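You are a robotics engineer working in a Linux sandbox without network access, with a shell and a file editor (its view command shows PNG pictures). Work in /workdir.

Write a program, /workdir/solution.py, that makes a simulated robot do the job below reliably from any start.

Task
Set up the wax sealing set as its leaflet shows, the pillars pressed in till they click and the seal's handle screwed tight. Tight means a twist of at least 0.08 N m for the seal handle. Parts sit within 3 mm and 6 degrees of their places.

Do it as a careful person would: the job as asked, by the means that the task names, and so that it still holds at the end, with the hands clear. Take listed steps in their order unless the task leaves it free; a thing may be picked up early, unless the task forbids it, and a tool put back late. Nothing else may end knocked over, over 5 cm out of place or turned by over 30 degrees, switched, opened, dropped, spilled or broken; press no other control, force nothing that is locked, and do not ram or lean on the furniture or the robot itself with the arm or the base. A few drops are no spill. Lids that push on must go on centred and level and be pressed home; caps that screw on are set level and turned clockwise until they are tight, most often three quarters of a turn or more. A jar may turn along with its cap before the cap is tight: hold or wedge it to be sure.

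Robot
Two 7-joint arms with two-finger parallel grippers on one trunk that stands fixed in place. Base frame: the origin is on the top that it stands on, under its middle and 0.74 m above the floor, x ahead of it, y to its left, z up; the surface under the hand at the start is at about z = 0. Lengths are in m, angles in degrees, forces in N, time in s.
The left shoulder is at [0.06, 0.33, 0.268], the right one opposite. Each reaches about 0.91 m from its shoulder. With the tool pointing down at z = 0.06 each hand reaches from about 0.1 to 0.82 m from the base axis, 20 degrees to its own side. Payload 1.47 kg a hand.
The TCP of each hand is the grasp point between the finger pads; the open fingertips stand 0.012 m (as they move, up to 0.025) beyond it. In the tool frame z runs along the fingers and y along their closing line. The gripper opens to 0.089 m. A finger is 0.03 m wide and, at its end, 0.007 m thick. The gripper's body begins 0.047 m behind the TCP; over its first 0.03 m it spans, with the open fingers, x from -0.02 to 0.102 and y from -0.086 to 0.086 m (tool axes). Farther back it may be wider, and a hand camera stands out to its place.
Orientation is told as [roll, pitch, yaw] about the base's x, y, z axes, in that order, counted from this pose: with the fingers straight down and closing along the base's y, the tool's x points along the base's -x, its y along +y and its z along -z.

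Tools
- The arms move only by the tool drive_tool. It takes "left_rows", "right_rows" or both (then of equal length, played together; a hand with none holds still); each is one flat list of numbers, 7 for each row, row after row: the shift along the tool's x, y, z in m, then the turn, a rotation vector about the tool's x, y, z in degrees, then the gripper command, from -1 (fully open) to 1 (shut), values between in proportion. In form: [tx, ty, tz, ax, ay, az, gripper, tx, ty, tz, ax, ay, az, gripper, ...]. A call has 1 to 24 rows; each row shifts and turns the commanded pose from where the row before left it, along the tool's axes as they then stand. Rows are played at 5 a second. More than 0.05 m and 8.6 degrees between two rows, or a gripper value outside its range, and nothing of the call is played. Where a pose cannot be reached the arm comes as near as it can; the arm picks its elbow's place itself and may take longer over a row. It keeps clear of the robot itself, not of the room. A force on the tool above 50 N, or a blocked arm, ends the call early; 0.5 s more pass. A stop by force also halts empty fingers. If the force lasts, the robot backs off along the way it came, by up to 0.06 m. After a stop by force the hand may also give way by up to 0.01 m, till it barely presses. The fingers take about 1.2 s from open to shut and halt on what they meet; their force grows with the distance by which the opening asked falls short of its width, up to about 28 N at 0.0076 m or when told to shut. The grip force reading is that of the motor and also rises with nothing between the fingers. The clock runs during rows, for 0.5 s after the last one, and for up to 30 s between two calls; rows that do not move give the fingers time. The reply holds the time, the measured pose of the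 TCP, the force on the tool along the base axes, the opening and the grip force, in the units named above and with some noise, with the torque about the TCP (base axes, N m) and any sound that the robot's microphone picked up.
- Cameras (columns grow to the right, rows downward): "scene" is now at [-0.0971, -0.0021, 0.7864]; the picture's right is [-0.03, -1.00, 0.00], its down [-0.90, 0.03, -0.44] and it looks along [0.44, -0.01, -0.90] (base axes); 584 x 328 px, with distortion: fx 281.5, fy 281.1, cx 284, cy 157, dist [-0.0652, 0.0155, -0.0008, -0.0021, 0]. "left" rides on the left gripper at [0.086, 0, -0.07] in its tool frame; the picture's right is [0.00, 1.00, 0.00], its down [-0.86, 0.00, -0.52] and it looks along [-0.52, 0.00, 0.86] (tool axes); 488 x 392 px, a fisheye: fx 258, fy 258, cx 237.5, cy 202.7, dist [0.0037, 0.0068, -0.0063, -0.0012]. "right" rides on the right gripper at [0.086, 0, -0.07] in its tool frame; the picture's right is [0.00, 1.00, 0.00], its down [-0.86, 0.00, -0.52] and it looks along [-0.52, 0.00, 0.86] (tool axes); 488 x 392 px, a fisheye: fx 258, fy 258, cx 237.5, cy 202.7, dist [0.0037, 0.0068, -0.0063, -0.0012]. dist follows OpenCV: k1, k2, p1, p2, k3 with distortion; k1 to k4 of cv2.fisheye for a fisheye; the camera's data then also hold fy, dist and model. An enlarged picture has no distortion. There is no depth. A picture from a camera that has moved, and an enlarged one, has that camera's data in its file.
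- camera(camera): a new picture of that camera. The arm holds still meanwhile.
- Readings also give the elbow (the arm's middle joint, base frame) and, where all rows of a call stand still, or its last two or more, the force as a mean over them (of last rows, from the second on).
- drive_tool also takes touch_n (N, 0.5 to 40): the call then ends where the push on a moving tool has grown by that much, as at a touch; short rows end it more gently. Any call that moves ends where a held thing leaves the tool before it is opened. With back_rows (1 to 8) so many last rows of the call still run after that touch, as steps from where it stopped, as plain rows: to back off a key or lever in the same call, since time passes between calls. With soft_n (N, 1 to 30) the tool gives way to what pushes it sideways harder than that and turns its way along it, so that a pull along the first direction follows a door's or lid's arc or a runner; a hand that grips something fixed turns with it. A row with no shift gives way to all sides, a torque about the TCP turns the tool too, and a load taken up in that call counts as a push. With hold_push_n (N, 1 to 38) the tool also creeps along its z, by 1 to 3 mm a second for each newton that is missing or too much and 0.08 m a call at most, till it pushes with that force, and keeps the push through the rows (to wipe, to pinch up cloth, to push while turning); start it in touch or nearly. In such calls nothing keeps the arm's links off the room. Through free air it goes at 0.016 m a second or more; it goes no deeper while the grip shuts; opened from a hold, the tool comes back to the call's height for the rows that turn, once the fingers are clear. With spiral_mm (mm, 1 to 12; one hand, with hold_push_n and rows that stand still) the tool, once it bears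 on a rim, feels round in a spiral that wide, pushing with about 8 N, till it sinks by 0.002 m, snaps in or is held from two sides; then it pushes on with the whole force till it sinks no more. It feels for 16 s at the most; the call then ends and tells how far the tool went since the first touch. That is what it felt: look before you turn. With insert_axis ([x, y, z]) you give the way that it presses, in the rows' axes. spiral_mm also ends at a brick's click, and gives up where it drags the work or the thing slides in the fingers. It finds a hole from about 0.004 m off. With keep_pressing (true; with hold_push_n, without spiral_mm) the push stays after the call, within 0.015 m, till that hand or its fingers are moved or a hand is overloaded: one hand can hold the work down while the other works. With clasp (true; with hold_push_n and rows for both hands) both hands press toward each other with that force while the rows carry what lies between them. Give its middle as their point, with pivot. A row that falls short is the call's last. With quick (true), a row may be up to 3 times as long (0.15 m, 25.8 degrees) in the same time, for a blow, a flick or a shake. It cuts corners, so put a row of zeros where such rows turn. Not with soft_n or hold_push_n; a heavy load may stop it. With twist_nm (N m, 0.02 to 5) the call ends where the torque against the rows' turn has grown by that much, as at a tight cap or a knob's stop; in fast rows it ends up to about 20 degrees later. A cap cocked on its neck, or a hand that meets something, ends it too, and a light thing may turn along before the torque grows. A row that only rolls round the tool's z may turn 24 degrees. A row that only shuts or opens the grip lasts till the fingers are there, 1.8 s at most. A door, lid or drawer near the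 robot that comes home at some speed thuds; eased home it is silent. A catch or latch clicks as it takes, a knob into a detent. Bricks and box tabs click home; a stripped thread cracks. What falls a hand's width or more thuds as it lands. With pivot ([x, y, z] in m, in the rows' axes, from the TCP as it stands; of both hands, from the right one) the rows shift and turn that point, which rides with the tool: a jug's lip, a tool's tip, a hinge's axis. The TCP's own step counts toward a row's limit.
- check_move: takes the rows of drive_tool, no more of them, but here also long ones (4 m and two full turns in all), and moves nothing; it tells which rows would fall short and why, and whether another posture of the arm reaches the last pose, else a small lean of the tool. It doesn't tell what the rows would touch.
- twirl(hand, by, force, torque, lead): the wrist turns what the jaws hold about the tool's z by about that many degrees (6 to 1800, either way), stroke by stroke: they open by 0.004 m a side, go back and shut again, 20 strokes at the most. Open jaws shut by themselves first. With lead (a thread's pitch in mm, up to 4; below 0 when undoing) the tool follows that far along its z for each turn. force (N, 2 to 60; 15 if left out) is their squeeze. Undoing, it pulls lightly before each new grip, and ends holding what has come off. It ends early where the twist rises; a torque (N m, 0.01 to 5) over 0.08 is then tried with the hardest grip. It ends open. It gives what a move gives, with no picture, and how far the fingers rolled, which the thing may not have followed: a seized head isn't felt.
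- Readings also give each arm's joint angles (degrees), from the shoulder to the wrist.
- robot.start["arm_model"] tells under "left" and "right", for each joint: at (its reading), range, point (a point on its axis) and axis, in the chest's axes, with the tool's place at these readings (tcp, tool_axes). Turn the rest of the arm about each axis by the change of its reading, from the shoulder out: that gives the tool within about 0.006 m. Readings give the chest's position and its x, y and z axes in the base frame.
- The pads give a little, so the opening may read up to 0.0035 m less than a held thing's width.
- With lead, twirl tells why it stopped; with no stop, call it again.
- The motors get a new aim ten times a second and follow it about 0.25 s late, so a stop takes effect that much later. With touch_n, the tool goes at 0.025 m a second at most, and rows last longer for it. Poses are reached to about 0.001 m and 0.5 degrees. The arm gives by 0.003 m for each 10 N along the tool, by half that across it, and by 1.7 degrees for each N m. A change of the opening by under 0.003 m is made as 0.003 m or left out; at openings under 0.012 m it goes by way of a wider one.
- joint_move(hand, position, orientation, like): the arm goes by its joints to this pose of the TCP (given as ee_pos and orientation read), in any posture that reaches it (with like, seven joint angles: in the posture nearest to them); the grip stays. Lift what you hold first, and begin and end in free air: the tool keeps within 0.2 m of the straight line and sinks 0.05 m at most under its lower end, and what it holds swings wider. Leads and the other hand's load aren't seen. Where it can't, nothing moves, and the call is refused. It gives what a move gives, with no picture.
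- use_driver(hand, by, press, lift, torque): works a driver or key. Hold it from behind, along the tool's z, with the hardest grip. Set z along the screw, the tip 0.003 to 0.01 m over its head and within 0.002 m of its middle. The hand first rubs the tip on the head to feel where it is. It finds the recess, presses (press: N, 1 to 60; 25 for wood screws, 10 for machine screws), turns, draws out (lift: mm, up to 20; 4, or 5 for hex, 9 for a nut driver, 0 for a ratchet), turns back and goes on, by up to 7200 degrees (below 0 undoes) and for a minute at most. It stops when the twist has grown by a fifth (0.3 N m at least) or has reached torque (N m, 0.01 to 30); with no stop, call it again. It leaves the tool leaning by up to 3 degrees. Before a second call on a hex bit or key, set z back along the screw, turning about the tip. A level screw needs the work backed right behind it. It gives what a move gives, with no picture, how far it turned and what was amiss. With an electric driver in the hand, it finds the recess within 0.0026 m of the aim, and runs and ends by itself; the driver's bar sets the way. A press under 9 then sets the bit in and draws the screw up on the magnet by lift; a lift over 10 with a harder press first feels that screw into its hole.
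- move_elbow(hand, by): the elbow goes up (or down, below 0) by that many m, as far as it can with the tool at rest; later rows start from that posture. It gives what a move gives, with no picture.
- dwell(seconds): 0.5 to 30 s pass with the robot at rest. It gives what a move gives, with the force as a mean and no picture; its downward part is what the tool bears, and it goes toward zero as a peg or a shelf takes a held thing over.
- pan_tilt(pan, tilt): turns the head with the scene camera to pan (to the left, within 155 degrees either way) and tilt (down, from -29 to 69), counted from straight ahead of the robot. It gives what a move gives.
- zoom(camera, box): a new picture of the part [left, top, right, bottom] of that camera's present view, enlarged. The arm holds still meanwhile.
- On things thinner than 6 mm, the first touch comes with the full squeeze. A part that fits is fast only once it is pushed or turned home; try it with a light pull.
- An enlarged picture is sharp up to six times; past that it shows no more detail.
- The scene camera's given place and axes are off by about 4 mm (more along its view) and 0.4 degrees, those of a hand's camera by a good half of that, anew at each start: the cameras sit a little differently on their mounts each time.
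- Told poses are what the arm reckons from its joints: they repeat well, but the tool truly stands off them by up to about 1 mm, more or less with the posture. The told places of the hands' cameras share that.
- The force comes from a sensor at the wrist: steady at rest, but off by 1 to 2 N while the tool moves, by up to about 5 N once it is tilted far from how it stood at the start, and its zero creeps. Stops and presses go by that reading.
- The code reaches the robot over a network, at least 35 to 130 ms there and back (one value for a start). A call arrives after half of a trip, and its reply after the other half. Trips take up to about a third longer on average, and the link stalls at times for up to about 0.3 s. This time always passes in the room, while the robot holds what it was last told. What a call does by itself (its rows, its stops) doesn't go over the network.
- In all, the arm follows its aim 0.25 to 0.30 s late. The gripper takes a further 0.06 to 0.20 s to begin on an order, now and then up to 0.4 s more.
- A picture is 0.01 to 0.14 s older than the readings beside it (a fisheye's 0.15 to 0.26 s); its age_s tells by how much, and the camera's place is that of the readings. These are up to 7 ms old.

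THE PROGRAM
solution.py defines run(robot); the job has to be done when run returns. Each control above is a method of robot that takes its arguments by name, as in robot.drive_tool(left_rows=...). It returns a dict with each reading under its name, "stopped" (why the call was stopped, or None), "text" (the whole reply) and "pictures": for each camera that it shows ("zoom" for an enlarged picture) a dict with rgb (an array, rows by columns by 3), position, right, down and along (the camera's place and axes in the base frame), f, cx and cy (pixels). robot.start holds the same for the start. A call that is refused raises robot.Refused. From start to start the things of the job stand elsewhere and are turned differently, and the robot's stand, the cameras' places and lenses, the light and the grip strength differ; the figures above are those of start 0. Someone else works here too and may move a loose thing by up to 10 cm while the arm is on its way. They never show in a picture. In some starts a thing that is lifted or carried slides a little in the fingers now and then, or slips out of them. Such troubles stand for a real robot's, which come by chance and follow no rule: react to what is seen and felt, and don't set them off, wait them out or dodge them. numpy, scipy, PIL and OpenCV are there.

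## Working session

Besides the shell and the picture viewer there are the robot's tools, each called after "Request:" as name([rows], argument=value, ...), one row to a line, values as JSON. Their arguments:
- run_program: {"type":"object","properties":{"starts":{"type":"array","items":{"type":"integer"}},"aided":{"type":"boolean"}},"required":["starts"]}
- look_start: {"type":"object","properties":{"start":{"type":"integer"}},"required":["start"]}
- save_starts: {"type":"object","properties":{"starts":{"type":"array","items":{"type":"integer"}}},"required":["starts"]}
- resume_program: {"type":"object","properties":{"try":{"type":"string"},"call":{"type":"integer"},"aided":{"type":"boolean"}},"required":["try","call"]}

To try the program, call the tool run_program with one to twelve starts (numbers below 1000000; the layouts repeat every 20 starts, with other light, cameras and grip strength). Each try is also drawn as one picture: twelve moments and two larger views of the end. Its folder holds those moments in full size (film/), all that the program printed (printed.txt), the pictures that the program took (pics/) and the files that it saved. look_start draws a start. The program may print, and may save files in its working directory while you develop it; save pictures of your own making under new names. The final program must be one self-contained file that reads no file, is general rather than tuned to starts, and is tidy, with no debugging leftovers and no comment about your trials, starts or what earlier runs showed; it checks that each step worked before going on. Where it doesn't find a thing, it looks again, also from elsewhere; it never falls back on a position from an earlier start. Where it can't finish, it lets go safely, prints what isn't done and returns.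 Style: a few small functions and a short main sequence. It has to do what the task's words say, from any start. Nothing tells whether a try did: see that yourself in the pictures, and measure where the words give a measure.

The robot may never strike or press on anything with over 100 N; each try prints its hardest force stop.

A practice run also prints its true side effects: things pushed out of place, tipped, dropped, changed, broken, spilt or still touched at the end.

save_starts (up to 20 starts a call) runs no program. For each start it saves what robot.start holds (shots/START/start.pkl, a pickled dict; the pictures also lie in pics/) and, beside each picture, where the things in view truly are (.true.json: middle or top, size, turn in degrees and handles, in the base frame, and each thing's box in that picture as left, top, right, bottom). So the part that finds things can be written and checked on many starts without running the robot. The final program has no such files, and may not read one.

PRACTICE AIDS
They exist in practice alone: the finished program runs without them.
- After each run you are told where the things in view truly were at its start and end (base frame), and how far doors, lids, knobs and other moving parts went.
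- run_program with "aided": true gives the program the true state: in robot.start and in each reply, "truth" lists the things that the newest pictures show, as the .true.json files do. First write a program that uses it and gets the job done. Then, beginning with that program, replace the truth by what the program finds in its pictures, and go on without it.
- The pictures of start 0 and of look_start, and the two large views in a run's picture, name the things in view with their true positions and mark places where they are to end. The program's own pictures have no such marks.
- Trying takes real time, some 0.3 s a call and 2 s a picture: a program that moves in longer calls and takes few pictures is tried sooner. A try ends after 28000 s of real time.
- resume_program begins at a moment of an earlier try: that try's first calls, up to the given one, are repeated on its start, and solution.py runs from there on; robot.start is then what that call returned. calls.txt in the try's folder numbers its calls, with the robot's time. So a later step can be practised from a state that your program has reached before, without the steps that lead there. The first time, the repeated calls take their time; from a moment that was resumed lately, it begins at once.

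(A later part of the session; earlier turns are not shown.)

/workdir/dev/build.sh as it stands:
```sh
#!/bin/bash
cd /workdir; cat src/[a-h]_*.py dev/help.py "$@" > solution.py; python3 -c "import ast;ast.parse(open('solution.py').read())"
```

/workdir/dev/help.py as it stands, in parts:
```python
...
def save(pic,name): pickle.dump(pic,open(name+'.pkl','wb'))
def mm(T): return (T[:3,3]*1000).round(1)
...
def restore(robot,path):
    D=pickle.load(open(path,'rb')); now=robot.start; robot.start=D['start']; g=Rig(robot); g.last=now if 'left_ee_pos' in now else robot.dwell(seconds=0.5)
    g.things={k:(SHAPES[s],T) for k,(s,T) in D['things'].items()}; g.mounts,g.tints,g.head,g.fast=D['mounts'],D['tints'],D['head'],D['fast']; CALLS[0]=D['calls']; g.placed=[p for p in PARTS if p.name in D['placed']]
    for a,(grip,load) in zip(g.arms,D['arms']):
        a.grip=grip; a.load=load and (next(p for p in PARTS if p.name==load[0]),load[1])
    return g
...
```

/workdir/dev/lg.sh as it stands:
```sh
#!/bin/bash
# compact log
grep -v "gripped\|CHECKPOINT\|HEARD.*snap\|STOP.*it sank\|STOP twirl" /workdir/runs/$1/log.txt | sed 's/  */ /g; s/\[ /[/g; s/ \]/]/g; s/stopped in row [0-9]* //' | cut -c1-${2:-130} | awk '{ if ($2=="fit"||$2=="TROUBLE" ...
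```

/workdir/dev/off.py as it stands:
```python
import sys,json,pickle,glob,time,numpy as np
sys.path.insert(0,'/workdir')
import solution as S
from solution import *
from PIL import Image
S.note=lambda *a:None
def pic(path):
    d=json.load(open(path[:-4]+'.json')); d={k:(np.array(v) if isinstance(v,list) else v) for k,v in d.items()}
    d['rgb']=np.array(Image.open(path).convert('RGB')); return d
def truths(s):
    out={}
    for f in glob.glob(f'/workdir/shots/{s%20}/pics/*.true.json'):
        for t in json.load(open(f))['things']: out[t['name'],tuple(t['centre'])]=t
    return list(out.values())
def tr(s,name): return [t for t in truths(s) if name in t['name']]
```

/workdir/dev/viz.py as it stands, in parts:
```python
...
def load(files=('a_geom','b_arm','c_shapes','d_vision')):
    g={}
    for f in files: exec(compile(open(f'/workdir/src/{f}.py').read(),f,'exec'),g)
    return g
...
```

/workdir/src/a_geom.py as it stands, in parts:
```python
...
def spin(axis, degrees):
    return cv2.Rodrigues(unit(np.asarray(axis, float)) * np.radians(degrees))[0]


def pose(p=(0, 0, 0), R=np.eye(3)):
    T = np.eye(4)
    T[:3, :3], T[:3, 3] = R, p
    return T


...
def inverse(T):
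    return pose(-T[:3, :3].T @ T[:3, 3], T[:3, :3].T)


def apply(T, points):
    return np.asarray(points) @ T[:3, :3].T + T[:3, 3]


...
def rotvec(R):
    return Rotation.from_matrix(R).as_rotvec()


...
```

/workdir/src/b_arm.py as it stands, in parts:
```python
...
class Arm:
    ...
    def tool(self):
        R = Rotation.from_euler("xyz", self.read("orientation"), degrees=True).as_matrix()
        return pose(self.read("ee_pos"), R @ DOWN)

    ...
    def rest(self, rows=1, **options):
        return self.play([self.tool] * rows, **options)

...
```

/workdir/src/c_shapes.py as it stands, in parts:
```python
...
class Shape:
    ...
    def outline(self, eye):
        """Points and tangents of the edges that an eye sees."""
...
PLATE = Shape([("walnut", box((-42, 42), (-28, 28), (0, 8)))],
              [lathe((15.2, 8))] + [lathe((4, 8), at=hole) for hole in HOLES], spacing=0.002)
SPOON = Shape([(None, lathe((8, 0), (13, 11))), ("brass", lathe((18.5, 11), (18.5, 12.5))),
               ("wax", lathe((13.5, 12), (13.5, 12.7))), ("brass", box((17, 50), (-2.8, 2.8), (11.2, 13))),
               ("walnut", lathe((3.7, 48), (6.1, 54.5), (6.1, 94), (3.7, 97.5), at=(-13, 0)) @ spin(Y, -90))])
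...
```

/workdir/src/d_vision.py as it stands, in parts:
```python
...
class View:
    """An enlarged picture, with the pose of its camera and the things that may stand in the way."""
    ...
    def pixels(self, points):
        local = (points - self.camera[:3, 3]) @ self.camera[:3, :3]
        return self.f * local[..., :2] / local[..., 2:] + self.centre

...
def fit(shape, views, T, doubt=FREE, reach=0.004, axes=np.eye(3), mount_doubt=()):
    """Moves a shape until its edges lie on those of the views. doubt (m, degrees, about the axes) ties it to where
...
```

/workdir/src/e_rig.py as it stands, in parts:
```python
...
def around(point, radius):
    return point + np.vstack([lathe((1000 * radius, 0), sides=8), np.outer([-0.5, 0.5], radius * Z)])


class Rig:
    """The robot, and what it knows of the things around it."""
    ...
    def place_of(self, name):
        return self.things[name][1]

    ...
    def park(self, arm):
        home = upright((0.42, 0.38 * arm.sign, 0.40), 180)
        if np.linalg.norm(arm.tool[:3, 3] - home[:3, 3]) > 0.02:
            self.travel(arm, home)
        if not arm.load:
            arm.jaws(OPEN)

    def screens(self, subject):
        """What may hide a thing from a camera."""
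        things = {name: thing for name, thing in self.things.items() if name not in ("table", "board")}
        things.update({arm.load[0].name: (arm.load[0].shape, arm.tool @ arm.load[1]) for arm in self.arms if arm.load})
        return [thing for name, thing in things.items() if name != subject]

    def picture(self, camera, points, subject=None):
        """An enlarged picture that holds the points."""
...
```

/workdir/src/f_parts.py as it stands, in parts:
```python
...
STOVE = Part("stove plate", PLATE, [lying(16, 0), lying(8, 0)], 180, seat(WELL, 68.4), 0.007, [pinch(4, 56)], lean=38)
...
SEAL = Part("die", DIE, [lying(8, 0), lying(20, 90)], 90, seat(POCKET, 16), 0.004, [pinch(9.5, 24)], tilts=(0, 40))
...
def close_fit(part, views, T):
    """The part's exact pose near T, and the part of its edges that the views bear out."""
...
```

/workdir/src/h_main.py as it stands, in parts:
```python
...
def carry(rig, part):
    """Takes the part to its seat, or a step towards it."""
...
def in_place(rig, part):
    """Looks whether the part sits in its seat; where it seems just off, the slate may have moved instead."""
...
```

View /tmp/a.png

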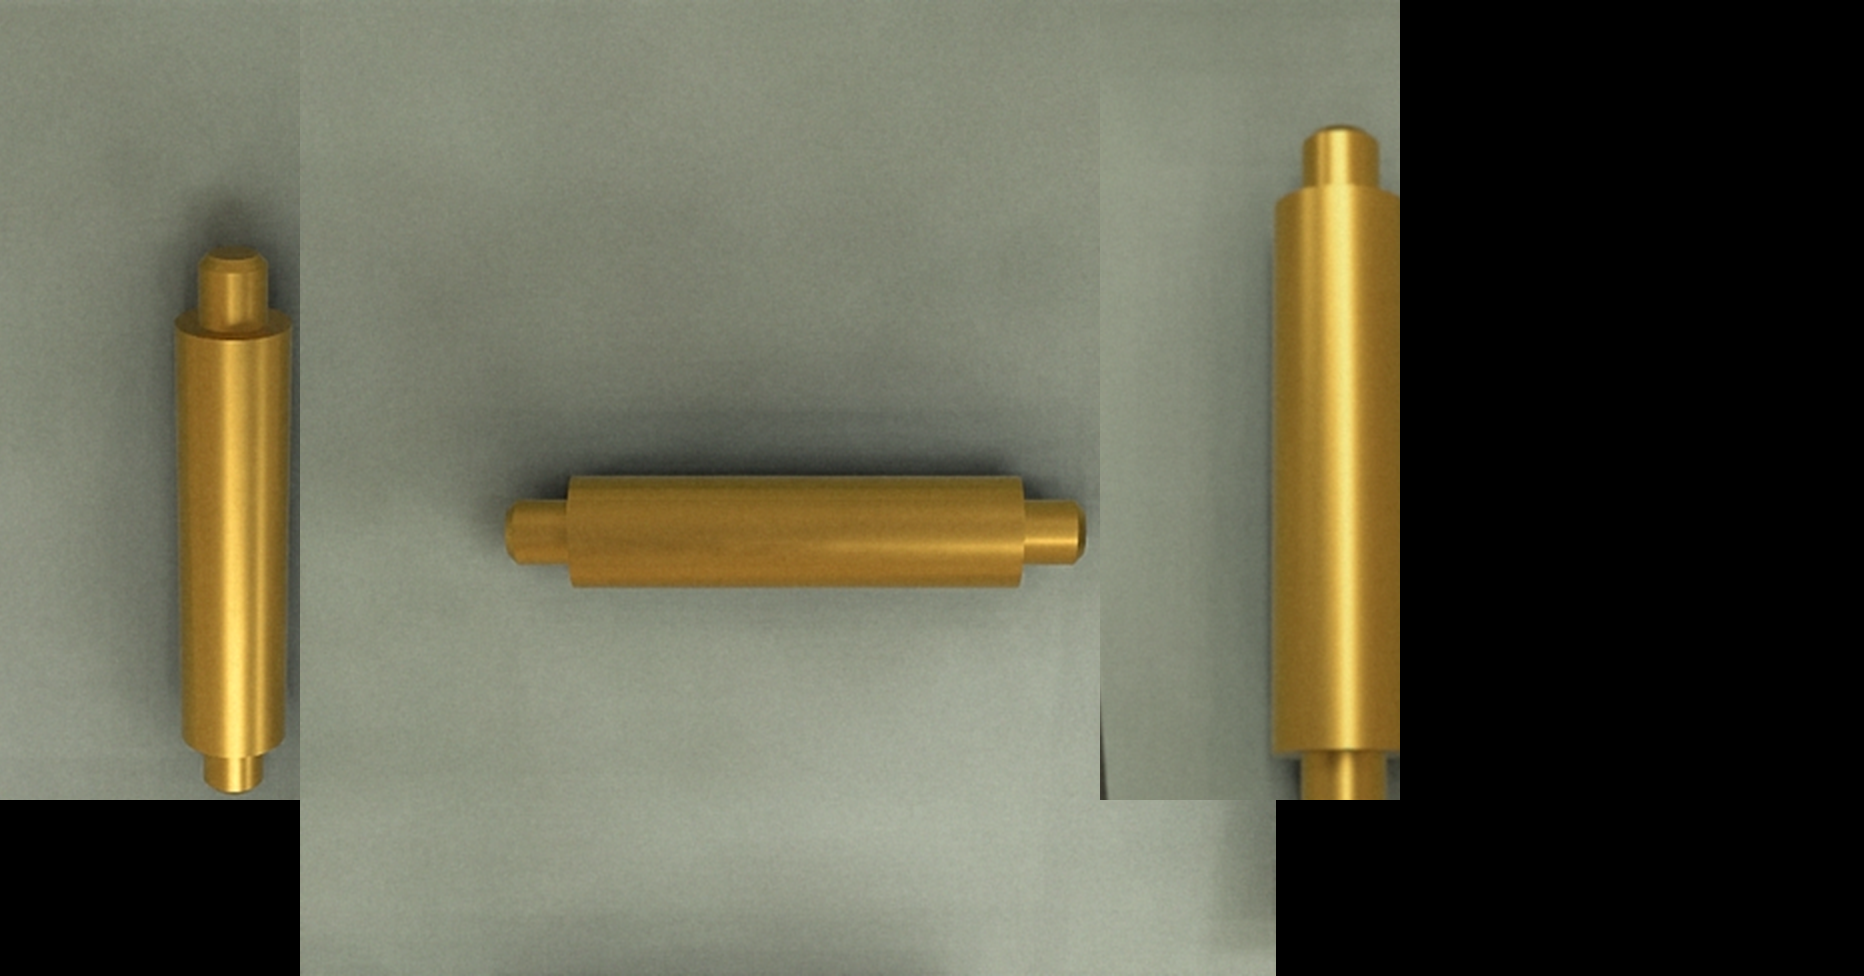

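```bash
cd /workdir; cat >> dev/help.py <<'E'
_call2=Rig.call
def call2(self,name,**o):
    r=_call2(self,name,**o)
    if name not in ('zoom','camera','check_move'):
        side=o.get('hand') or ('left' if 'left_rows' in o else 'right')
        with open('trace.txt','a') as f:
            f.write(f"{CALLS[0]} {name} {side} n={len(o.get(side+'_rows',()))//7} {r.get(side+'_ee_pos')} {r.get(side+'_orientation')} q={r.get(side+'_joint angles')} w={r.get(side+'_grip_width')} F={r.get(side+'_wrist_force')} {o.get('position','')} {np.round(o.get('like',()))}\n")
            for l in r['text'].split('\n'):
                if not re.match(r'(time_s|left_|right_|chest|head pan|$)',l): f.write('      '+l[:400]+'\n')
    return r
Rig.call=call2
E
cat > dev/m3.py <<'E'
def run(robot):
    rig=restore(robot,'/workdir/runs/026_start5/ck_359.pkl')
    T=rig.place_of('spoon'); inner=Rig.call
    def spy(self,name,**o):
        r=inner(self,name,**o)
        if name in('drive_tool','joint_move'):
            v=self.picture('scene',around(apply(T,SPOON.middle),0.12)); CALLS[0]-=1
            cv2.imwrite(f'spy_{CALLS[0]}.png',v.rgb[...,::-1].clip(0,255).astype('uint8'))
        return r
    Rig.call=spy
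    in_place(rig,SEAL); carry(rig,SEAL)
    for a in rig.arms: rig.park(a)
E
dev/build.sh dev/m3.py
```

```text
(no output)
```

Request:
resume_program(try="026_start5", call=359)

```text
start 5: the program ran to its end; ended at 732 s after 65 calls; force stops 0; side effects: none; picture: runs/027_start5/film.png
truly, at the start (base frame, m): slate foot middle [0.288, 0.094, 0.018], turned -9.0 degrees; tea light middle [0.234, 0.197, 0.016], turned -85.0 degrees; stove plate middle [0.254, 0.31, 0.02], turned -90.0 degrees; melting spoon middle [0.374, -0.134, 0.015], turned 170.0 degrees; seal die middle [0.204, -0.096, 0.02], turned -9.0 degrees; brass pillar middle [0.354, 0.346, 0.046], turned -90.0 degrees; brass pillar middle [0.354, 0.301, 0.046], turned -90.0 degrees; brass pillar middle [0.354, 0.256, 0.046], turned -90.0 degrees; brass pillar middle [0.354, 0.211, 0.046], turned -90.0 degrees; seal handle middle [0.18, -0.041, 0.019], turned -89.0 degrees; sealing leaflet middle [0.548, 0.063, 0.133], turned -90.0 degrees; painting cloth middle [0.311, 0.557, 0.02], its own corners [[0.293, 0.554, 0.001], [0.252, 0.476, 0.007], [0.356, 0.527, 0.001], [0.406, 0.663, 0.018]], 29% lying open; sealing project board middle [0.294, 0.076, 0.012], turned -90.0 degrees; address label middle [0.287, 0.782, 0.075], turned -90.0 degrees; label feeder middle [0.325, 0.782, 0.038], turned -90.0 degrees
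truly, at the end (base frame, m): slate foot middle [0.288, 0.094, 0.018], turned -9.0 degrees; tea light middle [0.255, 0.099, 0.031], turned -176.0 degrees; stove plate middle [0.255, 0.099, 0.08], turned 171.0 degrees; melting spoon middle [0.217, 0.106, 0.083], turned 169.0 degrees; seal die middle [0.345, 0.085, 0.036], turned -10.0 degrees; brass pillar middle [0.289, 0.113, 0.052], turned -92.0 degrees; brass pillar middle [0.283, 0.075, 0.052], turned -176.0 degrees; brass pillar middle [0.22, 0.085, 0.052], turned 5.0 degrees; brass pillar middle [0.226, 0.123, 0.052], turned -75.0 degrees; seal handle middle [0.178, -0.041, 0.019], turned -141.0 degrees; painting cloth middle [0.311, 0.557, 0.02], its own corners [[0.293, 0.554, 0.001], [0.252, 0.476, 0.007], [0.356, 0.527, 0.001], [0.406, 0.663, 0.018]], 29% lying open
```

```bash
cd /workdir; sed -n '376,392p' runs/026_start5/calls.txt | tr '\n' ';'; echo; cut -c1-230 runs/027_start5/trace.txt | head -40; python3 -c "
from PIL import Image
a=Image.open('runs/026_start5/film/09_718s.png'); print(a.size); a.resize((a.width*2,a.height*2),Image.LANCZOS).save('/tmp/a.png')"
```

```text
376 689.3 s drive_tool;377 693.2 s drive_tool;378 694.6 s drive_tool;379 696.3 s drive_tool;380 698.0 s drive_tool;381 701.7 s drive_tool;382 703.2 s drive_tool;383 703.3 s zoom;384 703.7 s zoom;385 705.1 s drive_tool;386 706.5 s drive_tool;387 709.0 s drive_tool;388 718.1 s drive_tool;389 719.2 s drive_tool;390 721.1 s drive_tool;391 722.5 s drive_tool;392 724.2 s drive_tool;
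360 drive_tool right n=6 [0.2651, -0.0168, 0.2658] [-0.1, -0.1, -112.5] q=[54.0, -19.6, 2.3, 130.3, 0.9, 69.4, -11.6] w=0.0888 F=[0.0, -0.2, 0.2]  []
      right joints allow a turn about the tool's z of: [230.0, -170.0]
361 joint_move right n=0 [0.2783, -0.047, 0.2769] [-0.1, -0.2, -118.2] q=[17.2, -27.1, 29.3, 131.1, 13.5, 73.6, -22.0] w=0.0888 F=[0.1, -0.2, 0.2] [0.2785125, -0.04725, 0.27741875] [ 16. -27.  30. 131.  14.  74. -22.]
362 drive_tool right n=13 [0.4204, -0.3805, 0.4007] [0.0, -0.2, -179.9] q=[-9.3, -20.1, 1.0, 108.6, 0.3, 91.7, -8.4] w=0.0888 F=[-0.4, -0.4, 0.2]  []
      right joints allow a turn about the tool's z of: [250.0, -180.0]
363 drive_tool left n=14 [0.2678, 0.0428, 0.2128] [-0.1, -0.1, 179.8] q=[-0.2, -32.9, 47.9, 139.4, 26.1, 66.5, 31.4] w=0.0888 F=[0.5, 0.0, -0.2]  []
      left joints allow a turn about the tool's z of: [230.0, -160.0]
364 joint_move left n=0 [0.2563, 0.0149, 0.1969] [0.0, -0.1, 180.0] q=[42.1, -17.4, 15.1, 139.5, 5.4, 57.5, 53.6] w=0.0888 F=[0.1, 0.2, 0.0] [0.2558996125353952, 0.014967869995075267, 0.1967292346253759] [ 42. -17.  15. 140.   5. 
365 drive_tool left n=6 [0.2046, -0.097, 0.1332] [0.0, -0.1, 180.0] q=[46.2, 4.1, 25.3, 129.3, -2.3, 47.0, 72.9] w=0.0888 F=[0.4, -0.2, 0.0]  []
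      left joints allow a turn about the tool's z of: [250.0, -100.0]
366 drive_tool left n=3 [0.2057, -0.0967, 0.1343] [0.0, -0.1, 180.0] q=[46.1, 4.0, 25.2, 129.2, -2.2, 47.2, 72.7] w=0.0888 F=[0.3, -0.1, 0.0]  []
      left joints allow a turn about the tool's z of: [250.0, -100.0]
368 drive_tool left n=10 [0.2053, -0.0971, 0.1349] [-0.2, 0.2, 119.9] q=[43.5, 4.0, 28.0, 129.3, -2.9, 47.1, 13.3] w=0.0888 F=[0.5, 0.0, 0.0]  []
      left joints allow a turn about the tool's z of: [190.0, -160.0]
369 joint_move left n=0 [0.2055, -0.0975, 0.1342] [-0.2, -0.1, 112.7] q=[69.0, 3.8, 2.3, 129.0, -0.5, 47.3, 4.3] w=0.0888 F=[0.1, -0.1, -0.2] [0.20548038921740686, -0.09709497365867623, 0.13423636472873401] [ 71.   4.   0. 129.   
370 drive_tool left n=5 [0.2056, -0.0972, 0.1341] [0.2, 0.2, 89.7] q=[67.4, 3.7, 3.7, 129.3, 0.0, 47.0, -19.2] w=0.0888 F=[0.4, -0.2, 0.0]  []
      left joints allow a turn about the tool's z of: [150.0, -190.0]
372 drive_tool left n=1 [0.2055, -0.0972, 0.1339] [0.2, 0.2, 89.7] q=[67.4, 3.7, 3.7, 129.3, 0.0, 47.0, -19.2] w=0.0419 F=[0.2, -0.1, 0.0]  []
      left joints allow a turn about the tool's z of: [150.0, -190.0]
373 drive_tool left n=13 [0.2028, -0.0965, 0.0799] [0.0, -0.1, 170.7] q=[70.6, 9.7, 0.9, 132.1, 0.0, 38.2, 62.1] w=0.0419 F=[0.1, 0.1, 0.0]  []
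      left joints allow a turn about the tool's z of: [240.0, -120.0]
375 drive_tool left n=3 [0.2039, -0.0968, 0.0699] [0.0, -0.1, 170.6] q=[70.4, 11.1, 0.9, 132.3, -0.1, 36.7, 62.0] w=0.0419 F=[0.4, -0.1, 0.1]  []
      left joints allow a turn about the tool's z of: [280.0, -120.0]
376 drive_tool left n=16 [0.2043, -0.0971, 0.0395] [-0.1, 0.3, 170.6] q=[70.5, 15.4, 0.9, 132.9, -1.1, 31.7, 62.9] w=0.0419 F=[0.4, 0.0, 0.0]  []
      left joints allow a turn about the tool's z of: [280.0, -150.0]
377 drive_tool left n=1 [0.2043, -0.097, 0.0397] [-0.1, 0.4, 170.6] q=[70.5, 15.3, 0.9, 132.9, -1.1, 31.7, 62.9] w=0.024 F=[0.4, 0.1, 0.1]  []
      left joints allow a turn about the tool's z of: [280.0, -150.0]
378 drive_tool left n=5 [0.2041, -0.0969, 0.0494] [0.0, 0.4, 170.6] q=[70.5, 13.9, 1.0, 132.8, -1.0, 33.2, 62.9] w=0.024 F=[0.1, 0.1, -0.7]  []
      left joints allow a turn about the tool's z of: [280.0, -120.0]
379 drive_tool left n=5 [0.2045, -0.0969, 0.1248] [0.0, 0.3, 170.6] q=[69.8, 4.5, 1.7, 130.0, -0.6, 45.4, 62.5] w=0.024 F=[0.3, -0.2, -0.8]  []
      left joints allow a turn about the tool's z of: [240.0, -110.0]
380 drive_tool left n=9 [0.3445, 0.0828, 0.1243] [0.0, 0.3, 170.6] q=[59.2, -9.2, -18.2, 145.2, -4.5, 43.4, 35.1] w=0.024 F=[0.2, -0.1, -0.6]  []
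      left joints allow a turn about the tool's z of: [250.0, -140.0]
381 drive_tool left n=4 [0.3454, 0.0827, 0.0734] [0.0, 0.3, 170.6] q=[59.1, -1.3, -18.2, 147.6, -1.1, 33.4, 32.5] w=0.024 F=[0.4, 0.1, -0.8]  []
      left joints allow a turn about the tool's z of: [200.0, -140.0]
384 drive_tool left n=3 [0.3466, 0.0835, 0.0635] [0.2, -1.1, 171.1] q=[58.9, 1.1, -18.4, 146.8, 2.0, 33.1, 29.9] w=0.024 F=[0.3, -0.1, -0.8]  []
      left joints allow a turn about the tool's z of: [200.0, -140.0]
385 drive_tool left n=12 [0.3463, 0.0833, 0.0593] [-0.2, -1.7, 171.1] q=[58.8, 2.1, -18.2, 146.3, 2.5, 33.3, 29.6] w=0.024 F=[0.0, 0.3, 0.2]  []
      left joints allow a turn about the tool's z of: [200.0, -140.0]
      stopped in row 9 (left hand): the force on the tool changed by as much as was asked; the commanded pose now lies on the row's line, as far along as the tool got
(640, 400)
```

View /tmp/a.png

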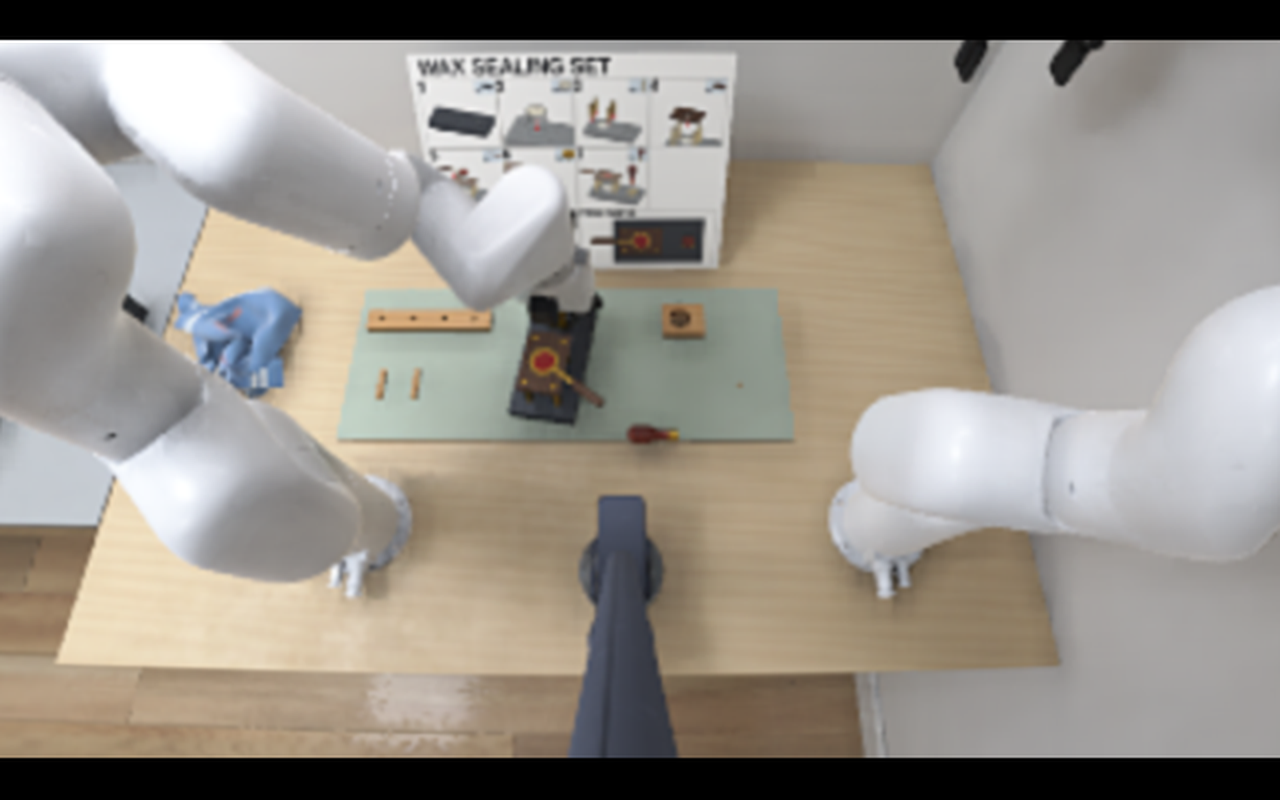

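```bash
cd /workdir; cat > dev/m3.py <<'E'
def run(robot):
    r=robot.dwell(seconds=0.5); print(r['left_ee_pos'],r['left_orientation'])
    robot.zoom(camera='scene',box=[200,110,340,220])
E
dev/build.sh dev/m3.py
```

```text
(no output)
```

Request:
resume_program(try="026_start5", call=387)

```text
start 5: the program ran to its end; ended at 710 s after 2 calls; force stops 0; side effects: seal die is still touched; picture: runs/028_start5/film.png
truly, at the start (base frame, m): slate foot middle [0.288, 0.094, 0.018], turned -9.0 degrees; tea light middle [0.234, 0.197, 0.016], turned -85.0 degrees; stove plate middle [0.254, 0.31, 0.02], turned -90.0 degrees; melting spoon middle [0.374, -0.134, 0.015], turned 170.0 degrees; seal die middle [0.204, -0.096, 0.02], turned -9.0 degrees; brass pillar middle [0.354, 0.346, 0.046], turned -90.0 degrees; brass pillar middle [0.354, 0.301, 0.046], turned -90.0 degrees; brass pillar middle [0.354, 0.256, 0.046], turned -90.0 degrees; brass pillar middle [0.354, 0.211, 0.046], turned -90.0 degrees; seal handle middle [0.18, -0.041, 0.019], turned -89.0 degrees; sealing leaflet middle [0.548, 0.063, 0.133], turned -90.0 degrees; painting cloth middle [0.311, 0.557, 0.02], its own corners [[0.293, 0.554, 0.001], [0.252, 0.476, 0.007], [0.356, 0.527, 0.001], [0.406, 0.663, 0.018]], 29% lying open; sealing project board middle [0.294, 0.076, 0.012], turned -90.0 degrees; address label middle [0.287, 0.782, 0.075], turned -90.0 degrees; label feeder middle [0.325, 0.782, 0.038], turned -90.0 degrees
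truly, at the end (base frame, m): slate foot middle [0.288, 0.094, 0.018], turned -9.0 degrees; tea light middle [0.255, 0.099, 0.031], turned -176.0 degrees; stove plate middle [0.254, 0.099, 0.08], turned 171.0 degrees; melting spoon middle [0.214, 0.105, 0.083], turned 170.0 degrees; seal die middle [0.346, 0.084, 0.039], turned 81.0 degrees; brass pillar middle [0.289, 0.113, 0.052], turned -92.0 degrees; brass pillar middle [0.283, 0.075, 0.052], turned -175.0 degrees; brass pillar middle [0.22, 0.085, 0.052], turned 5.0 degrees; brass pillar middle [0.226, 0.123, 0.052], turned -74.0 degrees; seal handle middle [0.178, -0.041, 0.019], turned -141.0 degrees; sealing project board middle [0.294, 0.076, 0.012], turned -90.0 degrees; sealing leaflet middle [0.548, 0.063, 0.133], turned -90.0 degrees
[0.3457, 0.0839, 0.0584] [-0.2, 7.5, 170.7]
```

```bash
cd /workdir; cat > dev/m3.py <<'E'
def run(robot):
    rig=restore(robot,'/workdir/runs/026_start5/ck_359.pkl'); arm=rig.arms[0]; arm.grip=1.0
    robot.camera(camera='right')
    robot.zoom(camera='right',box=[330,130,460,260])
    r=arm.rest(5, hold_push_n=8, spiral_mm=3, insert_axis=(-arm.tool[2, :3]).tolist())
    print(r['text'])
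    robot.zoom(camera='right',box=[330,130,460,260])
E
dev/build.sh dev/m3.py; grep -n "^\[38" runs/026_start5/log.txt
```

```text
125:[383] hold [ 0.3  0.2 -0. ] 0.78 slid [0.  0.2 0.3] [ 0.  0. -0.] 0.75
126:[384] base [ 0.7  0.8 -0. ] 0.58 0.69
127:[387] touch [-0.2 -0.   3.1] [-0.1  0.5  0.1]
128:[388] STOP drive_tool stopped in row 5 (left hand): it sank and bears again, or is held from two sides; the commanded pose is now the measured one
129:[388] spiral [-0.3 -1.3 -0.5] stopped in row 5 (left hand): it sank and bears again, or is held from
```

Request:
resume_program(try="026_start5", call=387)

```text
start 5: the program ran to its end; ended at 716 s after 4 calls; force stops 0; side effects: seal foot is still touched; seal die is still touched; picture: runs/029_start5/film.png
truly, at the start (base frame, m): slate foot middle [0.288, 0.094, 0.018], turned -9.0 degrees; tea light middle [0.234, 0.197, 0.016], turned -85.0 degrees; stove plate middle [0.254, 0.31, 0.02], turned -90.0 degrees; melting spoon middle [0.374, -0.134, 0.015], turned 170.0 degrees; seal die middle [0.204, -0.096, 0.02], turned -9.0 degrees; brass pillar middle [0.354, 0.346, 0.046], turned -90.0 degrees; brass pillar middle [0.354, 0.301, 0.046], turned -90.0 degrees; brass pillar middle [0.354, 0.256, 0.046], turned -90.0 degrees; brass pillar middle [0.354, 0.211, 0.046], turned -90.0 degrees; seal handle middle [0.18, -0.041, 0.019], turned -89.0 degrees; sealing leaflet middle [0.548, 0.063, 0.133], turned -90.0 degrees; painting cloth middle [0.311, 0.557, 0.02], its own corners [[0.293, 0.554, 0.001], [0.252, 0.476, 0.007], [0.356, 0.527, 0.001], [0.406, 0.663, 0.018]], 29% lying open; sealing project board middle [0.294, 0.076, 0.012], turned -90.0 degrees; address label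 middle [0.287, 0.782, 0.075], turned -90.0 degrees; label feeder middle [0.325, 0.782, 0.038], turned -90.0 degrees
truly, at the end (base frame, m): slate foot middle [0.288, 0.094, 0.018], turned -9.0 degrees; tea light middle [0.255, 0.099, 0.031], turned -176.0 degrees; stove plate middle [0.254, 0.099, 0.08], turned 171.0 degrees; melting spoon middle [0.214, 0.105, 0.083], turned 170.0 degrees; seal die middle [0.345, 0.085, 0.036], turned 80.0 degrees; brass pillar middle [0.289, 0.113, 0.052], turned -92.0 degrees; brass pillar middle [0.283, 0.075, 0.052], turned -175.0 degrees; brass pillar middle [0.22, 0.085, 0.052], turned 5.0 degrees; seal handle middle [0.178, -0.041, 0.019], turned -141.0 degrees; sealing project board middle [0.294, 0.076, 0.012], turned -90.0 degrees; sealing leaflet middle [0.548, 0.063, 0.133], turned -90.0 degrees
time_s: 715.5
left_ee_pos: [0.3451, 0.0852, 0.0552]
left_orientation: [0.2, 7.8, 170.5]
left_wrist_force: [0.8, 0.1, 0.6]
left_mean force: [0.53, -0.1, 6.41]
left_ft_torque: [0.03, 0.01, -0.02]
left_grip_width: 0.024
left_gripper_force: 27.8
left_joint angles: [44.6, -0.9, -3.5, 153.9, -11.3, 20.6, 41.9]
left_elbow: [0.0957, 0.2992, 0.562]
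right_ee_pos: [0.4192, -0.38, 0.3998]
right_orientation: [-0.2, -0.1, 179.7]
right_wrist_force: [-0.2, -0.4, 0.1]
right_mean force: [-0.1, -0.32, 0.06]
right_ft_torque: [0.08, -0.04, 0.01]
right_grip_width: 0.0888
right_gripper_force: 0.0
right_joint angles: [-9.2, -20.4, 0.9, 109.0, 0.5, 91.6, -8.0]
right_elbow: [0.0081, -0.3209, 0.5611]
left joints allow a turn about the tool's z of: [210.0, -130.0]
the left tool went since the first touch: [-0.0005, 0.0012, -0.0032]
chest position: [0.0, 0.0001, 0.268]
chest axes: [[1.0, 0.0, 0.0], [0.0, 1.0, 0.0], [0.0, 0.0, 1.0]]
head pan, tilt: [0.0, 65.0]
stopped in row 5 (left hand): it sank and bears again, or is held from two sides; the commanded pose is now the measured one
```

```bash
cd /workdir; dev/build.sh dev/none.py; cat >> dev/off.py <<'E'
def ckpt(run,call=None):
    fs=sorted(glob.glob(f'/workdir/runs/{run}/ck_*.pkl'),key=lambda f:int(f.split('ck_')[1][:-4]))
    fs=[f for f in fs if call is None or int(f.split('ck_')[1][:-4])<=call]
    class Rb:
        Refused=Exception
        def dwell(s,**k): return s.start
    r=Rb(); r.start=pickle.load(open(fs[-1],'rb'))['start']
    return restore(r,fs[-1])
def zooms(run):
    """call number -> picture file"""
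    calls=[l.split() for l in open(f'/workdir/runs/{run}/calls.txt')]
    return dict(zip([int(c[0]) for c in calls if c[-1]=='zoom'],sorted(glob.glob(f'/workdir/runs/{run}/pics/*_zoom.png'),key=lambda f:int(f.split('/')[-1].split('_')[0]))))
def views_at(run,call,rig,subject,side,n=2):
    z=zooms(run); ks=[k for k in z if k<=call][-n:]
    return [View(pic(z[k]),rig.mounts[side],rig.tints[side],rig.screens(subject)) for k in ks]
def draw(views,items,path='/tmp/a.png',scale=1.5):
    ims=[]
    for v in views:
        im=cv2.resize(v.rgb.clip(0,255).astype('uint8'),None,fx=scale,fy=scale)
        for (shape,T),c in zip(items,[(0,255,0),(255,0,255),(0,255,255),(255,255,0)]):
            p,_=shape.outline(apply(inverse(T),v.camera[:3,3]))
            for x,y in (v.pixels(apply(T,p))+0.5)*scale: cv2.circle(im,(int(x),int(y)),1,c,-1)
        ims.append(im)
    h=max(i.shape[0] for i in ims)
    Image.fromarray(np.hstack([np.pad(i,((0,h-i.shape[0]),(0,0),(0,0))) for i in ims])).save(path)
E
cat > dev/t14.py <<'E'
import sys; sys.path.insert(0,'/workdir/dev')
from off import *
run='026_start14'; g=ckpt(run)
for k,v in g.mounts.items(): print(k,S.mm(v),np.degrees(rotvec(v[:3,:3])).round(2))
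print({k:S.mm(v[1]).tolist() for k,v in g.things.items()})
for side in ('left','right'):
  vs=views_at(run,384,g,'stove plate',side); print([v.told[:3,3] for v in vs])
  Tt=pose((0.254,0.110,0.016),spin(Z,-90))
  T,sc=fit(PLATE,vs,Tt,reach=0.002); print(side,S.mm(T),sc)
  T2,sc=close_fit(STOVE,vs,g.place_of('stove plate')); print(side,S.mm(T2),sc)
  if side=='right': draw(vs,[(PLATE,Tt),(PLATE,T2)])
E
python3 dev/t14.py; dev/lg.sh 026_start14 130 | cut -c1-330 | head -12
```

```text
scene [ 0.8 -2.1  2.8] [ 0.11  0.16 -0.3 ]
left [-0.1  1.7 -1.6] [ 0.01  0.18 -0.02]
right [-0.7 -0.3 -3.5] [0.11 0.23 0.15]
{'table': [0.0, 0.0, 0.0], 'trunk': [0.0, 0.0, 0.0], 'board': [294.7, -123.4, -0.3], 'holders': [294.7, -123.4, -0.3], 'leaflet': [443.7, -171.0, 0.2], 'slate foot': [274.2, -123.9, 7.8], 'stove plate': [254.2, 110.8, 17.3], 'spoon': [373.0, -192.7, -3.3], 'handle': [363.8, -356.6, 14.1], 'die': [187.7, -161.0, 11.3], 'tea light': [274.2, -89.9, 22.8], 'pillar 1': [255.2, -57.9, 21.8], 'pillar 2': [293.2, -57.9, 21.8], 'pillar 3': [255.2, -121.9, 21.8], 'pillar 4': [293.4, -122.0, 22.5]}
[array([0.3379, 0.1104, 0.2191]), array([0.2528, 0.1956, 0.2197])]
left [251.8 108.3  16. ] 0.4585699690013959
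left [251.8 109.7  17.5] 0.44717914286464155
[array([0.3379, 0.1104, 0.2191]), array([0.2528, 0.1956, 0.2197])]
right [252.  109.6  13. ] 0.8121639858517713
right [252.1 109.6  13.1] 0.7949786320814156
 | board 0.57
[39] bearings {'table': (0, 0, 0, 0), 'trunk': (0, 0, 0, 0), 'board': (295, -123, 0, -90), 'holders': (295, -123, 0, -90), 'leafle | level 1.0 0.83 0.81
[45] fit tea light [252.7 15.5 6.6] 0.0 0.81 | == tea light seat [-103.7 -19.1 -16.4] [0. -0. -62.8] False | plan left True [0. -0. 31.2] [0. 0. -30.] 0.038 0.018 [271.8 -88.2 23.] | last look [-0.4 -0.4 0.] 0.78 1.0 | hold [0. -0. 0.] 0.62 slid [-0.2 0.1 -0.5] [1. 1.7 0.] 0.77 | base [1.2 2.4 -0.] 0.87 1.0 | touch [-0.4 0. 3.6]
[75] fit tea light [275.6 -89.9 25.5] 6.8 0.89 | level 0.2 0.89 0.89
[79] fit slate foot [274.5 -123.5 7.9] 0.0 0.89 | == tea light seat [0.3 1. 2.7] [5.5 5.2 -93.1] False | plan left True [-1.9 -1.1 31.2] [0. 0. 30.] 0.038 0.018 [274.5 -89.5 22.8] | last look [-0. 0.4 -0.] 0.93 1.0 | hold [0.8 0.7 -0.] 0.59 slid [-0.4 0. -0.1] [-1.4 2.4 0.] 0.5 | base [0.4 -0.4 -0.] 0.94 1.0 | touch [0.8 0.4 1.1
[102] fit tea light [274. -90.1 24.1] 0.0 0.96 | == tea light seat [0.2 -0.2 1.3] [-0. -0. -108.8] True | level 0.2 0.75 0.74
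[107] fit pillar 1 [353.8 56.5 15.1] 0.0 0.74 | == pillar 1 seat [-114.4 98.6 -6.8] [0. 0. 143.2] False | plan left True [-0. 0. 59.] [0. 0. -60.] 0.012 0.018 [255.2 -57.9 21.8] | last look [0.3 -0.2 -0.] 0.78 1.0 | hold [-0.2 0. 0.] 0.63 slid [0.1 -0.6 -0.2] [-0.9 -0.5 0.] 0.73 | base [-0.2 -0.1 -0.] 0.93 1.0 | touch [0.2 0.2 0
[132] fit pillar 1 [255.2 -57.9 22.2] 0.0 0.69 | == pillar 1 seat [0.2 0.1 0.4] [0. -0. 165.9] True | pressed 9 [1.1 2.2 20.7] [-0.4 -0.3 1.6] True | level 0.1 0.76 0.77
[154] fit pillar 2 [354.1 146.6 15.] 0.0 0.77 | == pillar 2 seat [-204.3 61. -6.8] [-0. 0. 127.1] False | plan left True [0. -0. 59.] [0. 0. -30.] 0.012 0.018 [293.1 -57.7 21.8] | last look [0.2 0.1 -0.] 0.79 1.0 | hold [0. -0.3 -0.] 0.6 slid [0.3 -0.4 -0.5] [-0.5 -0.8 -0.] 0.72 | base [-0.3 0.1 -0.] 0.91 1.0 | touch [0.3 0.2 0.
[180] fit pillar 2 [293.6 -58.1 22.5] 0.0 0.71 | == pillar 2 seat [0.7 0.3 0.7] [-0. 0. 15.9] True | pressed 9 [-0.3 1.3 21.9] [-0.5 0.2 1.4] True | level 0.1 0.76 0.76
[201] fit pillar 3 [354.3 11.6 14.9] 0.0 0.76 | == pillar 3 seat [-133.1 99.1 -6.9] [-0. 0. 85.5] False | plan left True [0. 0. 59.] [0. 0. 0.] 0.012 0.018 [255.2 -121.4 21.8] | last look [-0.2 0.1 -0.] 0.78 1.0 | hold [0.2 0.1 0.] 0.69 slid [0.4 0. -0.2] [-0. -0.7 -0.] 0.74 | base [0.6 0.1 0.] 0.92 1.0 | touch [0.3 0.4 0.4] [-1
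[228] fit pillar 3 [254.9 -121.9 21.8] 0.0 0.72 | == pillar 3 seat [-0.1 -0.4 -0.1] [-0. -0. -52.4] True | pressed 12 [-0.6 2. 25.8] [-0.6 0.3 1.7] True | level 0.1 0.79 0.79
```

View /tmp/a.png

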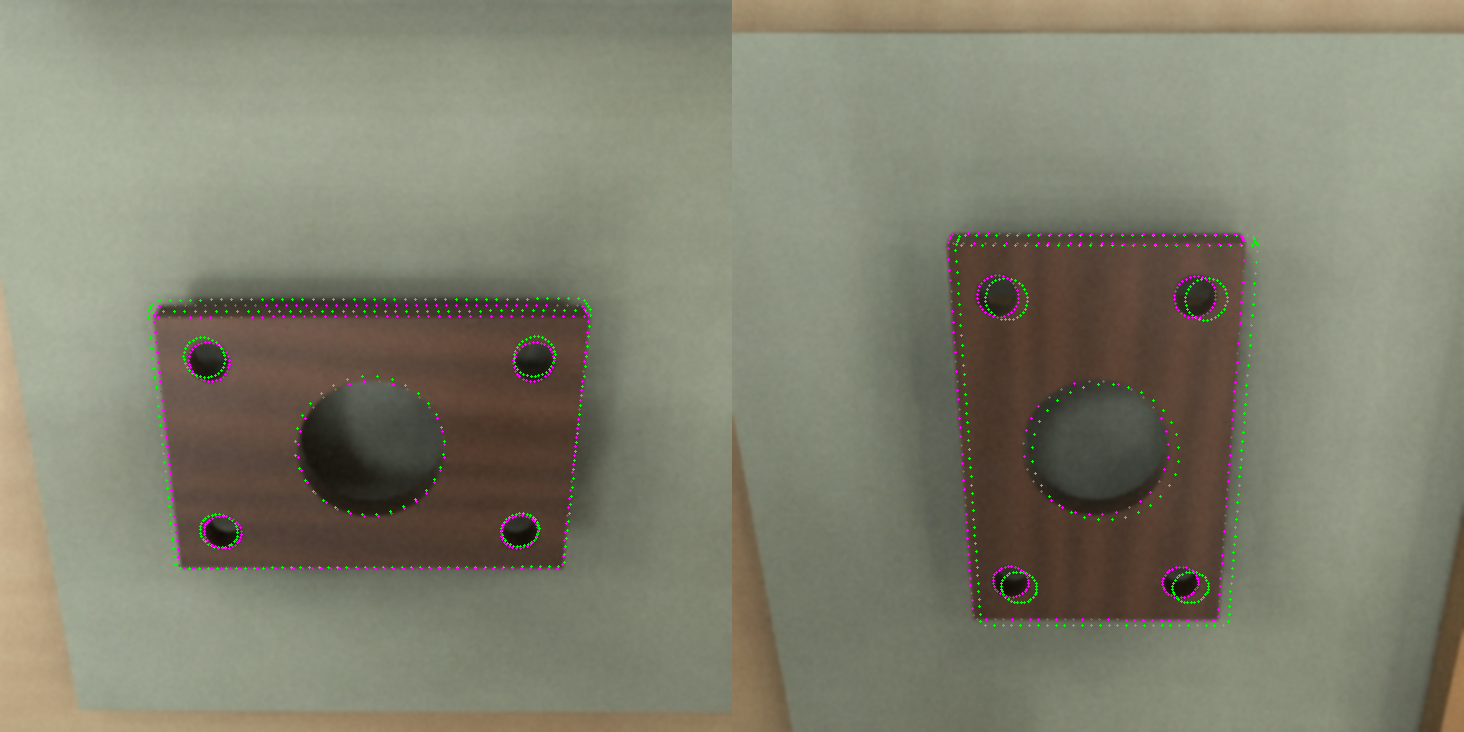

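```bash
cd /workdir; grep -n "^\[2[2-4]" runs/026_start8/log.txt | cut -c1-170; sed -n '234,246p' runs/026_start8/calls.txt | tr '\n' ';'
cat > dev/m3.py <<'E'
def run(robot):
    rig=restore(robot,'/workdir/runs/026_start8/ck_159.pkl'); arm=rig.arms[1]; arm.grip=1.0
    p=np.array([0.305,-0.022,0.05])
    def shots():
        for c in ('right','left','scene'): rig.picture(c,around(p,0.05))
    shots()
    r=arm.rest(5, hold_push_n=8, spiral_mm=3, insert_axis=(-arm.tool[2, :3]).tolist())
    print([l for l in r['text'].split('\n') if not l.startswith(('left','chest'))])
    shots()
E
dev/build.sh dev/m3.py; ls runs/026_start8/ck*
```

```text
68:[225] last look [0.  0.2 0.8] 0.57 1.0
69:[229]   gripped 410.6 z [0.3143, -0.1996, 0.0377] w 0.0122 F [0.0, -0.2, -0.6] M [0.08, 0.04, -0.01] 
70:[234] hold [ 1.  -0.3 -0. ] 0.59 slid [ 1.6 -0.4 -0.8] [ 0.  -2.9 -0. ] 0.61
71:[235] base [-0.5  1.9 -0. ] 0.78 1.0
72:[238] touch [-0.7 -0.5  5.8] [-1.1 -0.4 -1. ]
73:[239] spiral [ 1.4 -0.3  2.5] None
74:[248] fit pillar 3 [260.5 -36.7  -1.8] 34.4 0.39
75:[248] == pillar 3 seat [ 15.6 -46.3 -23.8] [-30.9  24.6 100.4] False
76:[248] plan left True [-13.1   0.   63.3] [-23.5   0.  178.5] 0.012 0.018 [306.8 -21.2  22. ]
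234 420.8 s zoom;235 421.1 s zoom;236 422.5 s drive_tool;237 423.8 s drive_tool;238 426.1 s drive_tool;239 443.3 s drive_tool;240 445.0 s drive_tool;241 446.8 s drive_tool;242 448.0 s drive_tool;243 450.3 s drive_tool;244 451.6 s drive_tool;245 453.4 s drive_tool;246 453.5 s zoom;runs/026_start8/ck_111.pkl
runs/026_start8/ck_160.pkl
runs/026_start8/ck_38.pkl
runs/026_start8/ck_69.pkl
```

```bash
cd /workdir; sed -i 's/ck_159/ck_160/' dev/m3.py; dev/build.sh dev/m3.py
```

```text
(no output)
```

Request:
resume_program(try="026_start8", call=238)

```text
start 8: the program ran to its end; ended at 445 s after 7 calls; force stops 0; side effects: seal pillar0 is still touched; picture: runs/030_start8/film.png
truly, at the start (base frame, m): slate foot middle [0.324, -0.024, 0.018], turned -90.0 degrees; tea light middle [0.312, 0.298, 0.013], turned -151.0 degrees; stove plate middle [0.304, 0.21, 0.02], turned -90.0 degrees; melting spoon middle [0.404, -0.224, 0.023], turned -90.0 degrees; seal die middle [0.211, -0.11, 0.016], turned -119.0 degrees; brass pillar middle [0.404, 0.246, 0.046], turned -90.0 degrees; brass pillar middle [0.404, 0.201, 0.046], turned -90.0 degrees; brass pillar middle [0.404, 0.156, 0.046], turned -90.0 degrees; brass pillar middle [0.404, 0.111, 0.046], turned -90.0 degrees; seal handle middle [0.289, -0.412, 0.011], turned -124.0 degrees; address label middle [0.337, 0.682, 0.075], turned -90.0 degrees; label feeder middle [0.375, 0.682, 0.038], turned -90.0 degrees; sealing leaflet middle [0.591, -0.049, 0.133], turned -90.0 degrees; teal tape gun middle [0.308, 0.821, 0.029], turned 2.0 degrees; sealing project board middle [0.344, -0.024, 0.012], turned -90.0 degrees; painting cloth middle [0.361, 0.457, 0.02], its own corners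 [[0.343, 0.454, 0.001], [0.302, 0.376, 0.007], [0.406, 0.427, 0.001], [0.456, 0.563, 0.018]], 29% lying open
truly, at the end (base frame, m): slate foot middle [0.324, -0.024, 0.018], turned -90.0 degrees; tea light middle [0.324, 0.01, 0.031], turned 124.0 degrees; stove plate middle [0.304, 0.21, 0.02], turned -90.0 degrees; melting spoon middle [0.404, -0.224, 0.023], turned -90.0 degrees; seal die middle [0.211, -0.11, 0.016], turned -119.0 degrees; brass pillar middle [0.309, -0.02, 0.059], turned -30.0 degrees; brass pillar middle [0.343, 0.042, 0.052], turned -76.0 degrees; brass pillar middle [0.305, 0.042, 0.052], turned -93.0 degrees; brass pillar middle [0.404, 0.111, 0.046], turned -90.0 degrees; seal handle middle [0.289, -0.412, 0.011], turned -124.0 degrees; sealing project board middle [0.344, -0.024, 0.012], turned -90.0 degrees; sealing leaflet middle [0.591, -0.049, 0.133], turned -90.0 degrees; painting cloth middle [0.361, 0.457, 0.02], its own corners [[0.343, 0.454, 0.001], [0.301, 0.378, 0.002], [0.406, 0.427, 0.001], [0.456, 0.563, 0.018]], 29% lying open
['time_s: 444.2', 'right_ee_pos: [0.3326, -0.0189, 0.0746]', 'right_orientation: [0.6, -45.5, -179.4]', 'right_wrist_force: [-3.1, -3.6, 6.8]', 'right_mean force: [-1.58, -1.17, 5.9]', 'right_ft_torque: [-0.04, 0.29, -0.05]', 'right_grip_width: 0.0122', 'right_gripper_force: 27.5', 'right_joint angles: [31.6, 31.6, 4.4, 104.7, 21.8, 83.9, 25.0]', 'right_elbow: [0.2271, -0.2231, 0.49]', "right joints allow a turn about the tool's z of: [160.0, -260.0]", 'the right tool went since the first touch: [0.0008, 0.0019, -0.0043]', 'head pan, tilt: [0.0, 64.9]']
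```

```bash
cd /workdir; python3 - <<'E'
from PIL import Image
import glob
fs=sorted(glob.glob('/workdir/runs/030_start8/pics/*zoom.png'))[-6:]; print(fs)
o=Image.new('RGB',(1500,900))
for k,f in enumerate(fs):
    i=Image.open(f).convert('RGB'); i.thumbnail((500,450)); o.paste(i,(k%3*500,k//3*450))
o.save('/tmp/a.png')
E
```

```text
['/workdir/runs/030_start8/pics/277_zoom.png', '/workdir/runs/030_start8/pics/278_zoom.png', '/workdir/runs/030_start8/pics/279_zoom.png', '/workdir/runs/030_start8/pics/282_zoom.png', '/workdir/runs/030_start8/pics/283_zoom.png', '/workdir/runs/030_start8/pics/284_zoom.png']
```

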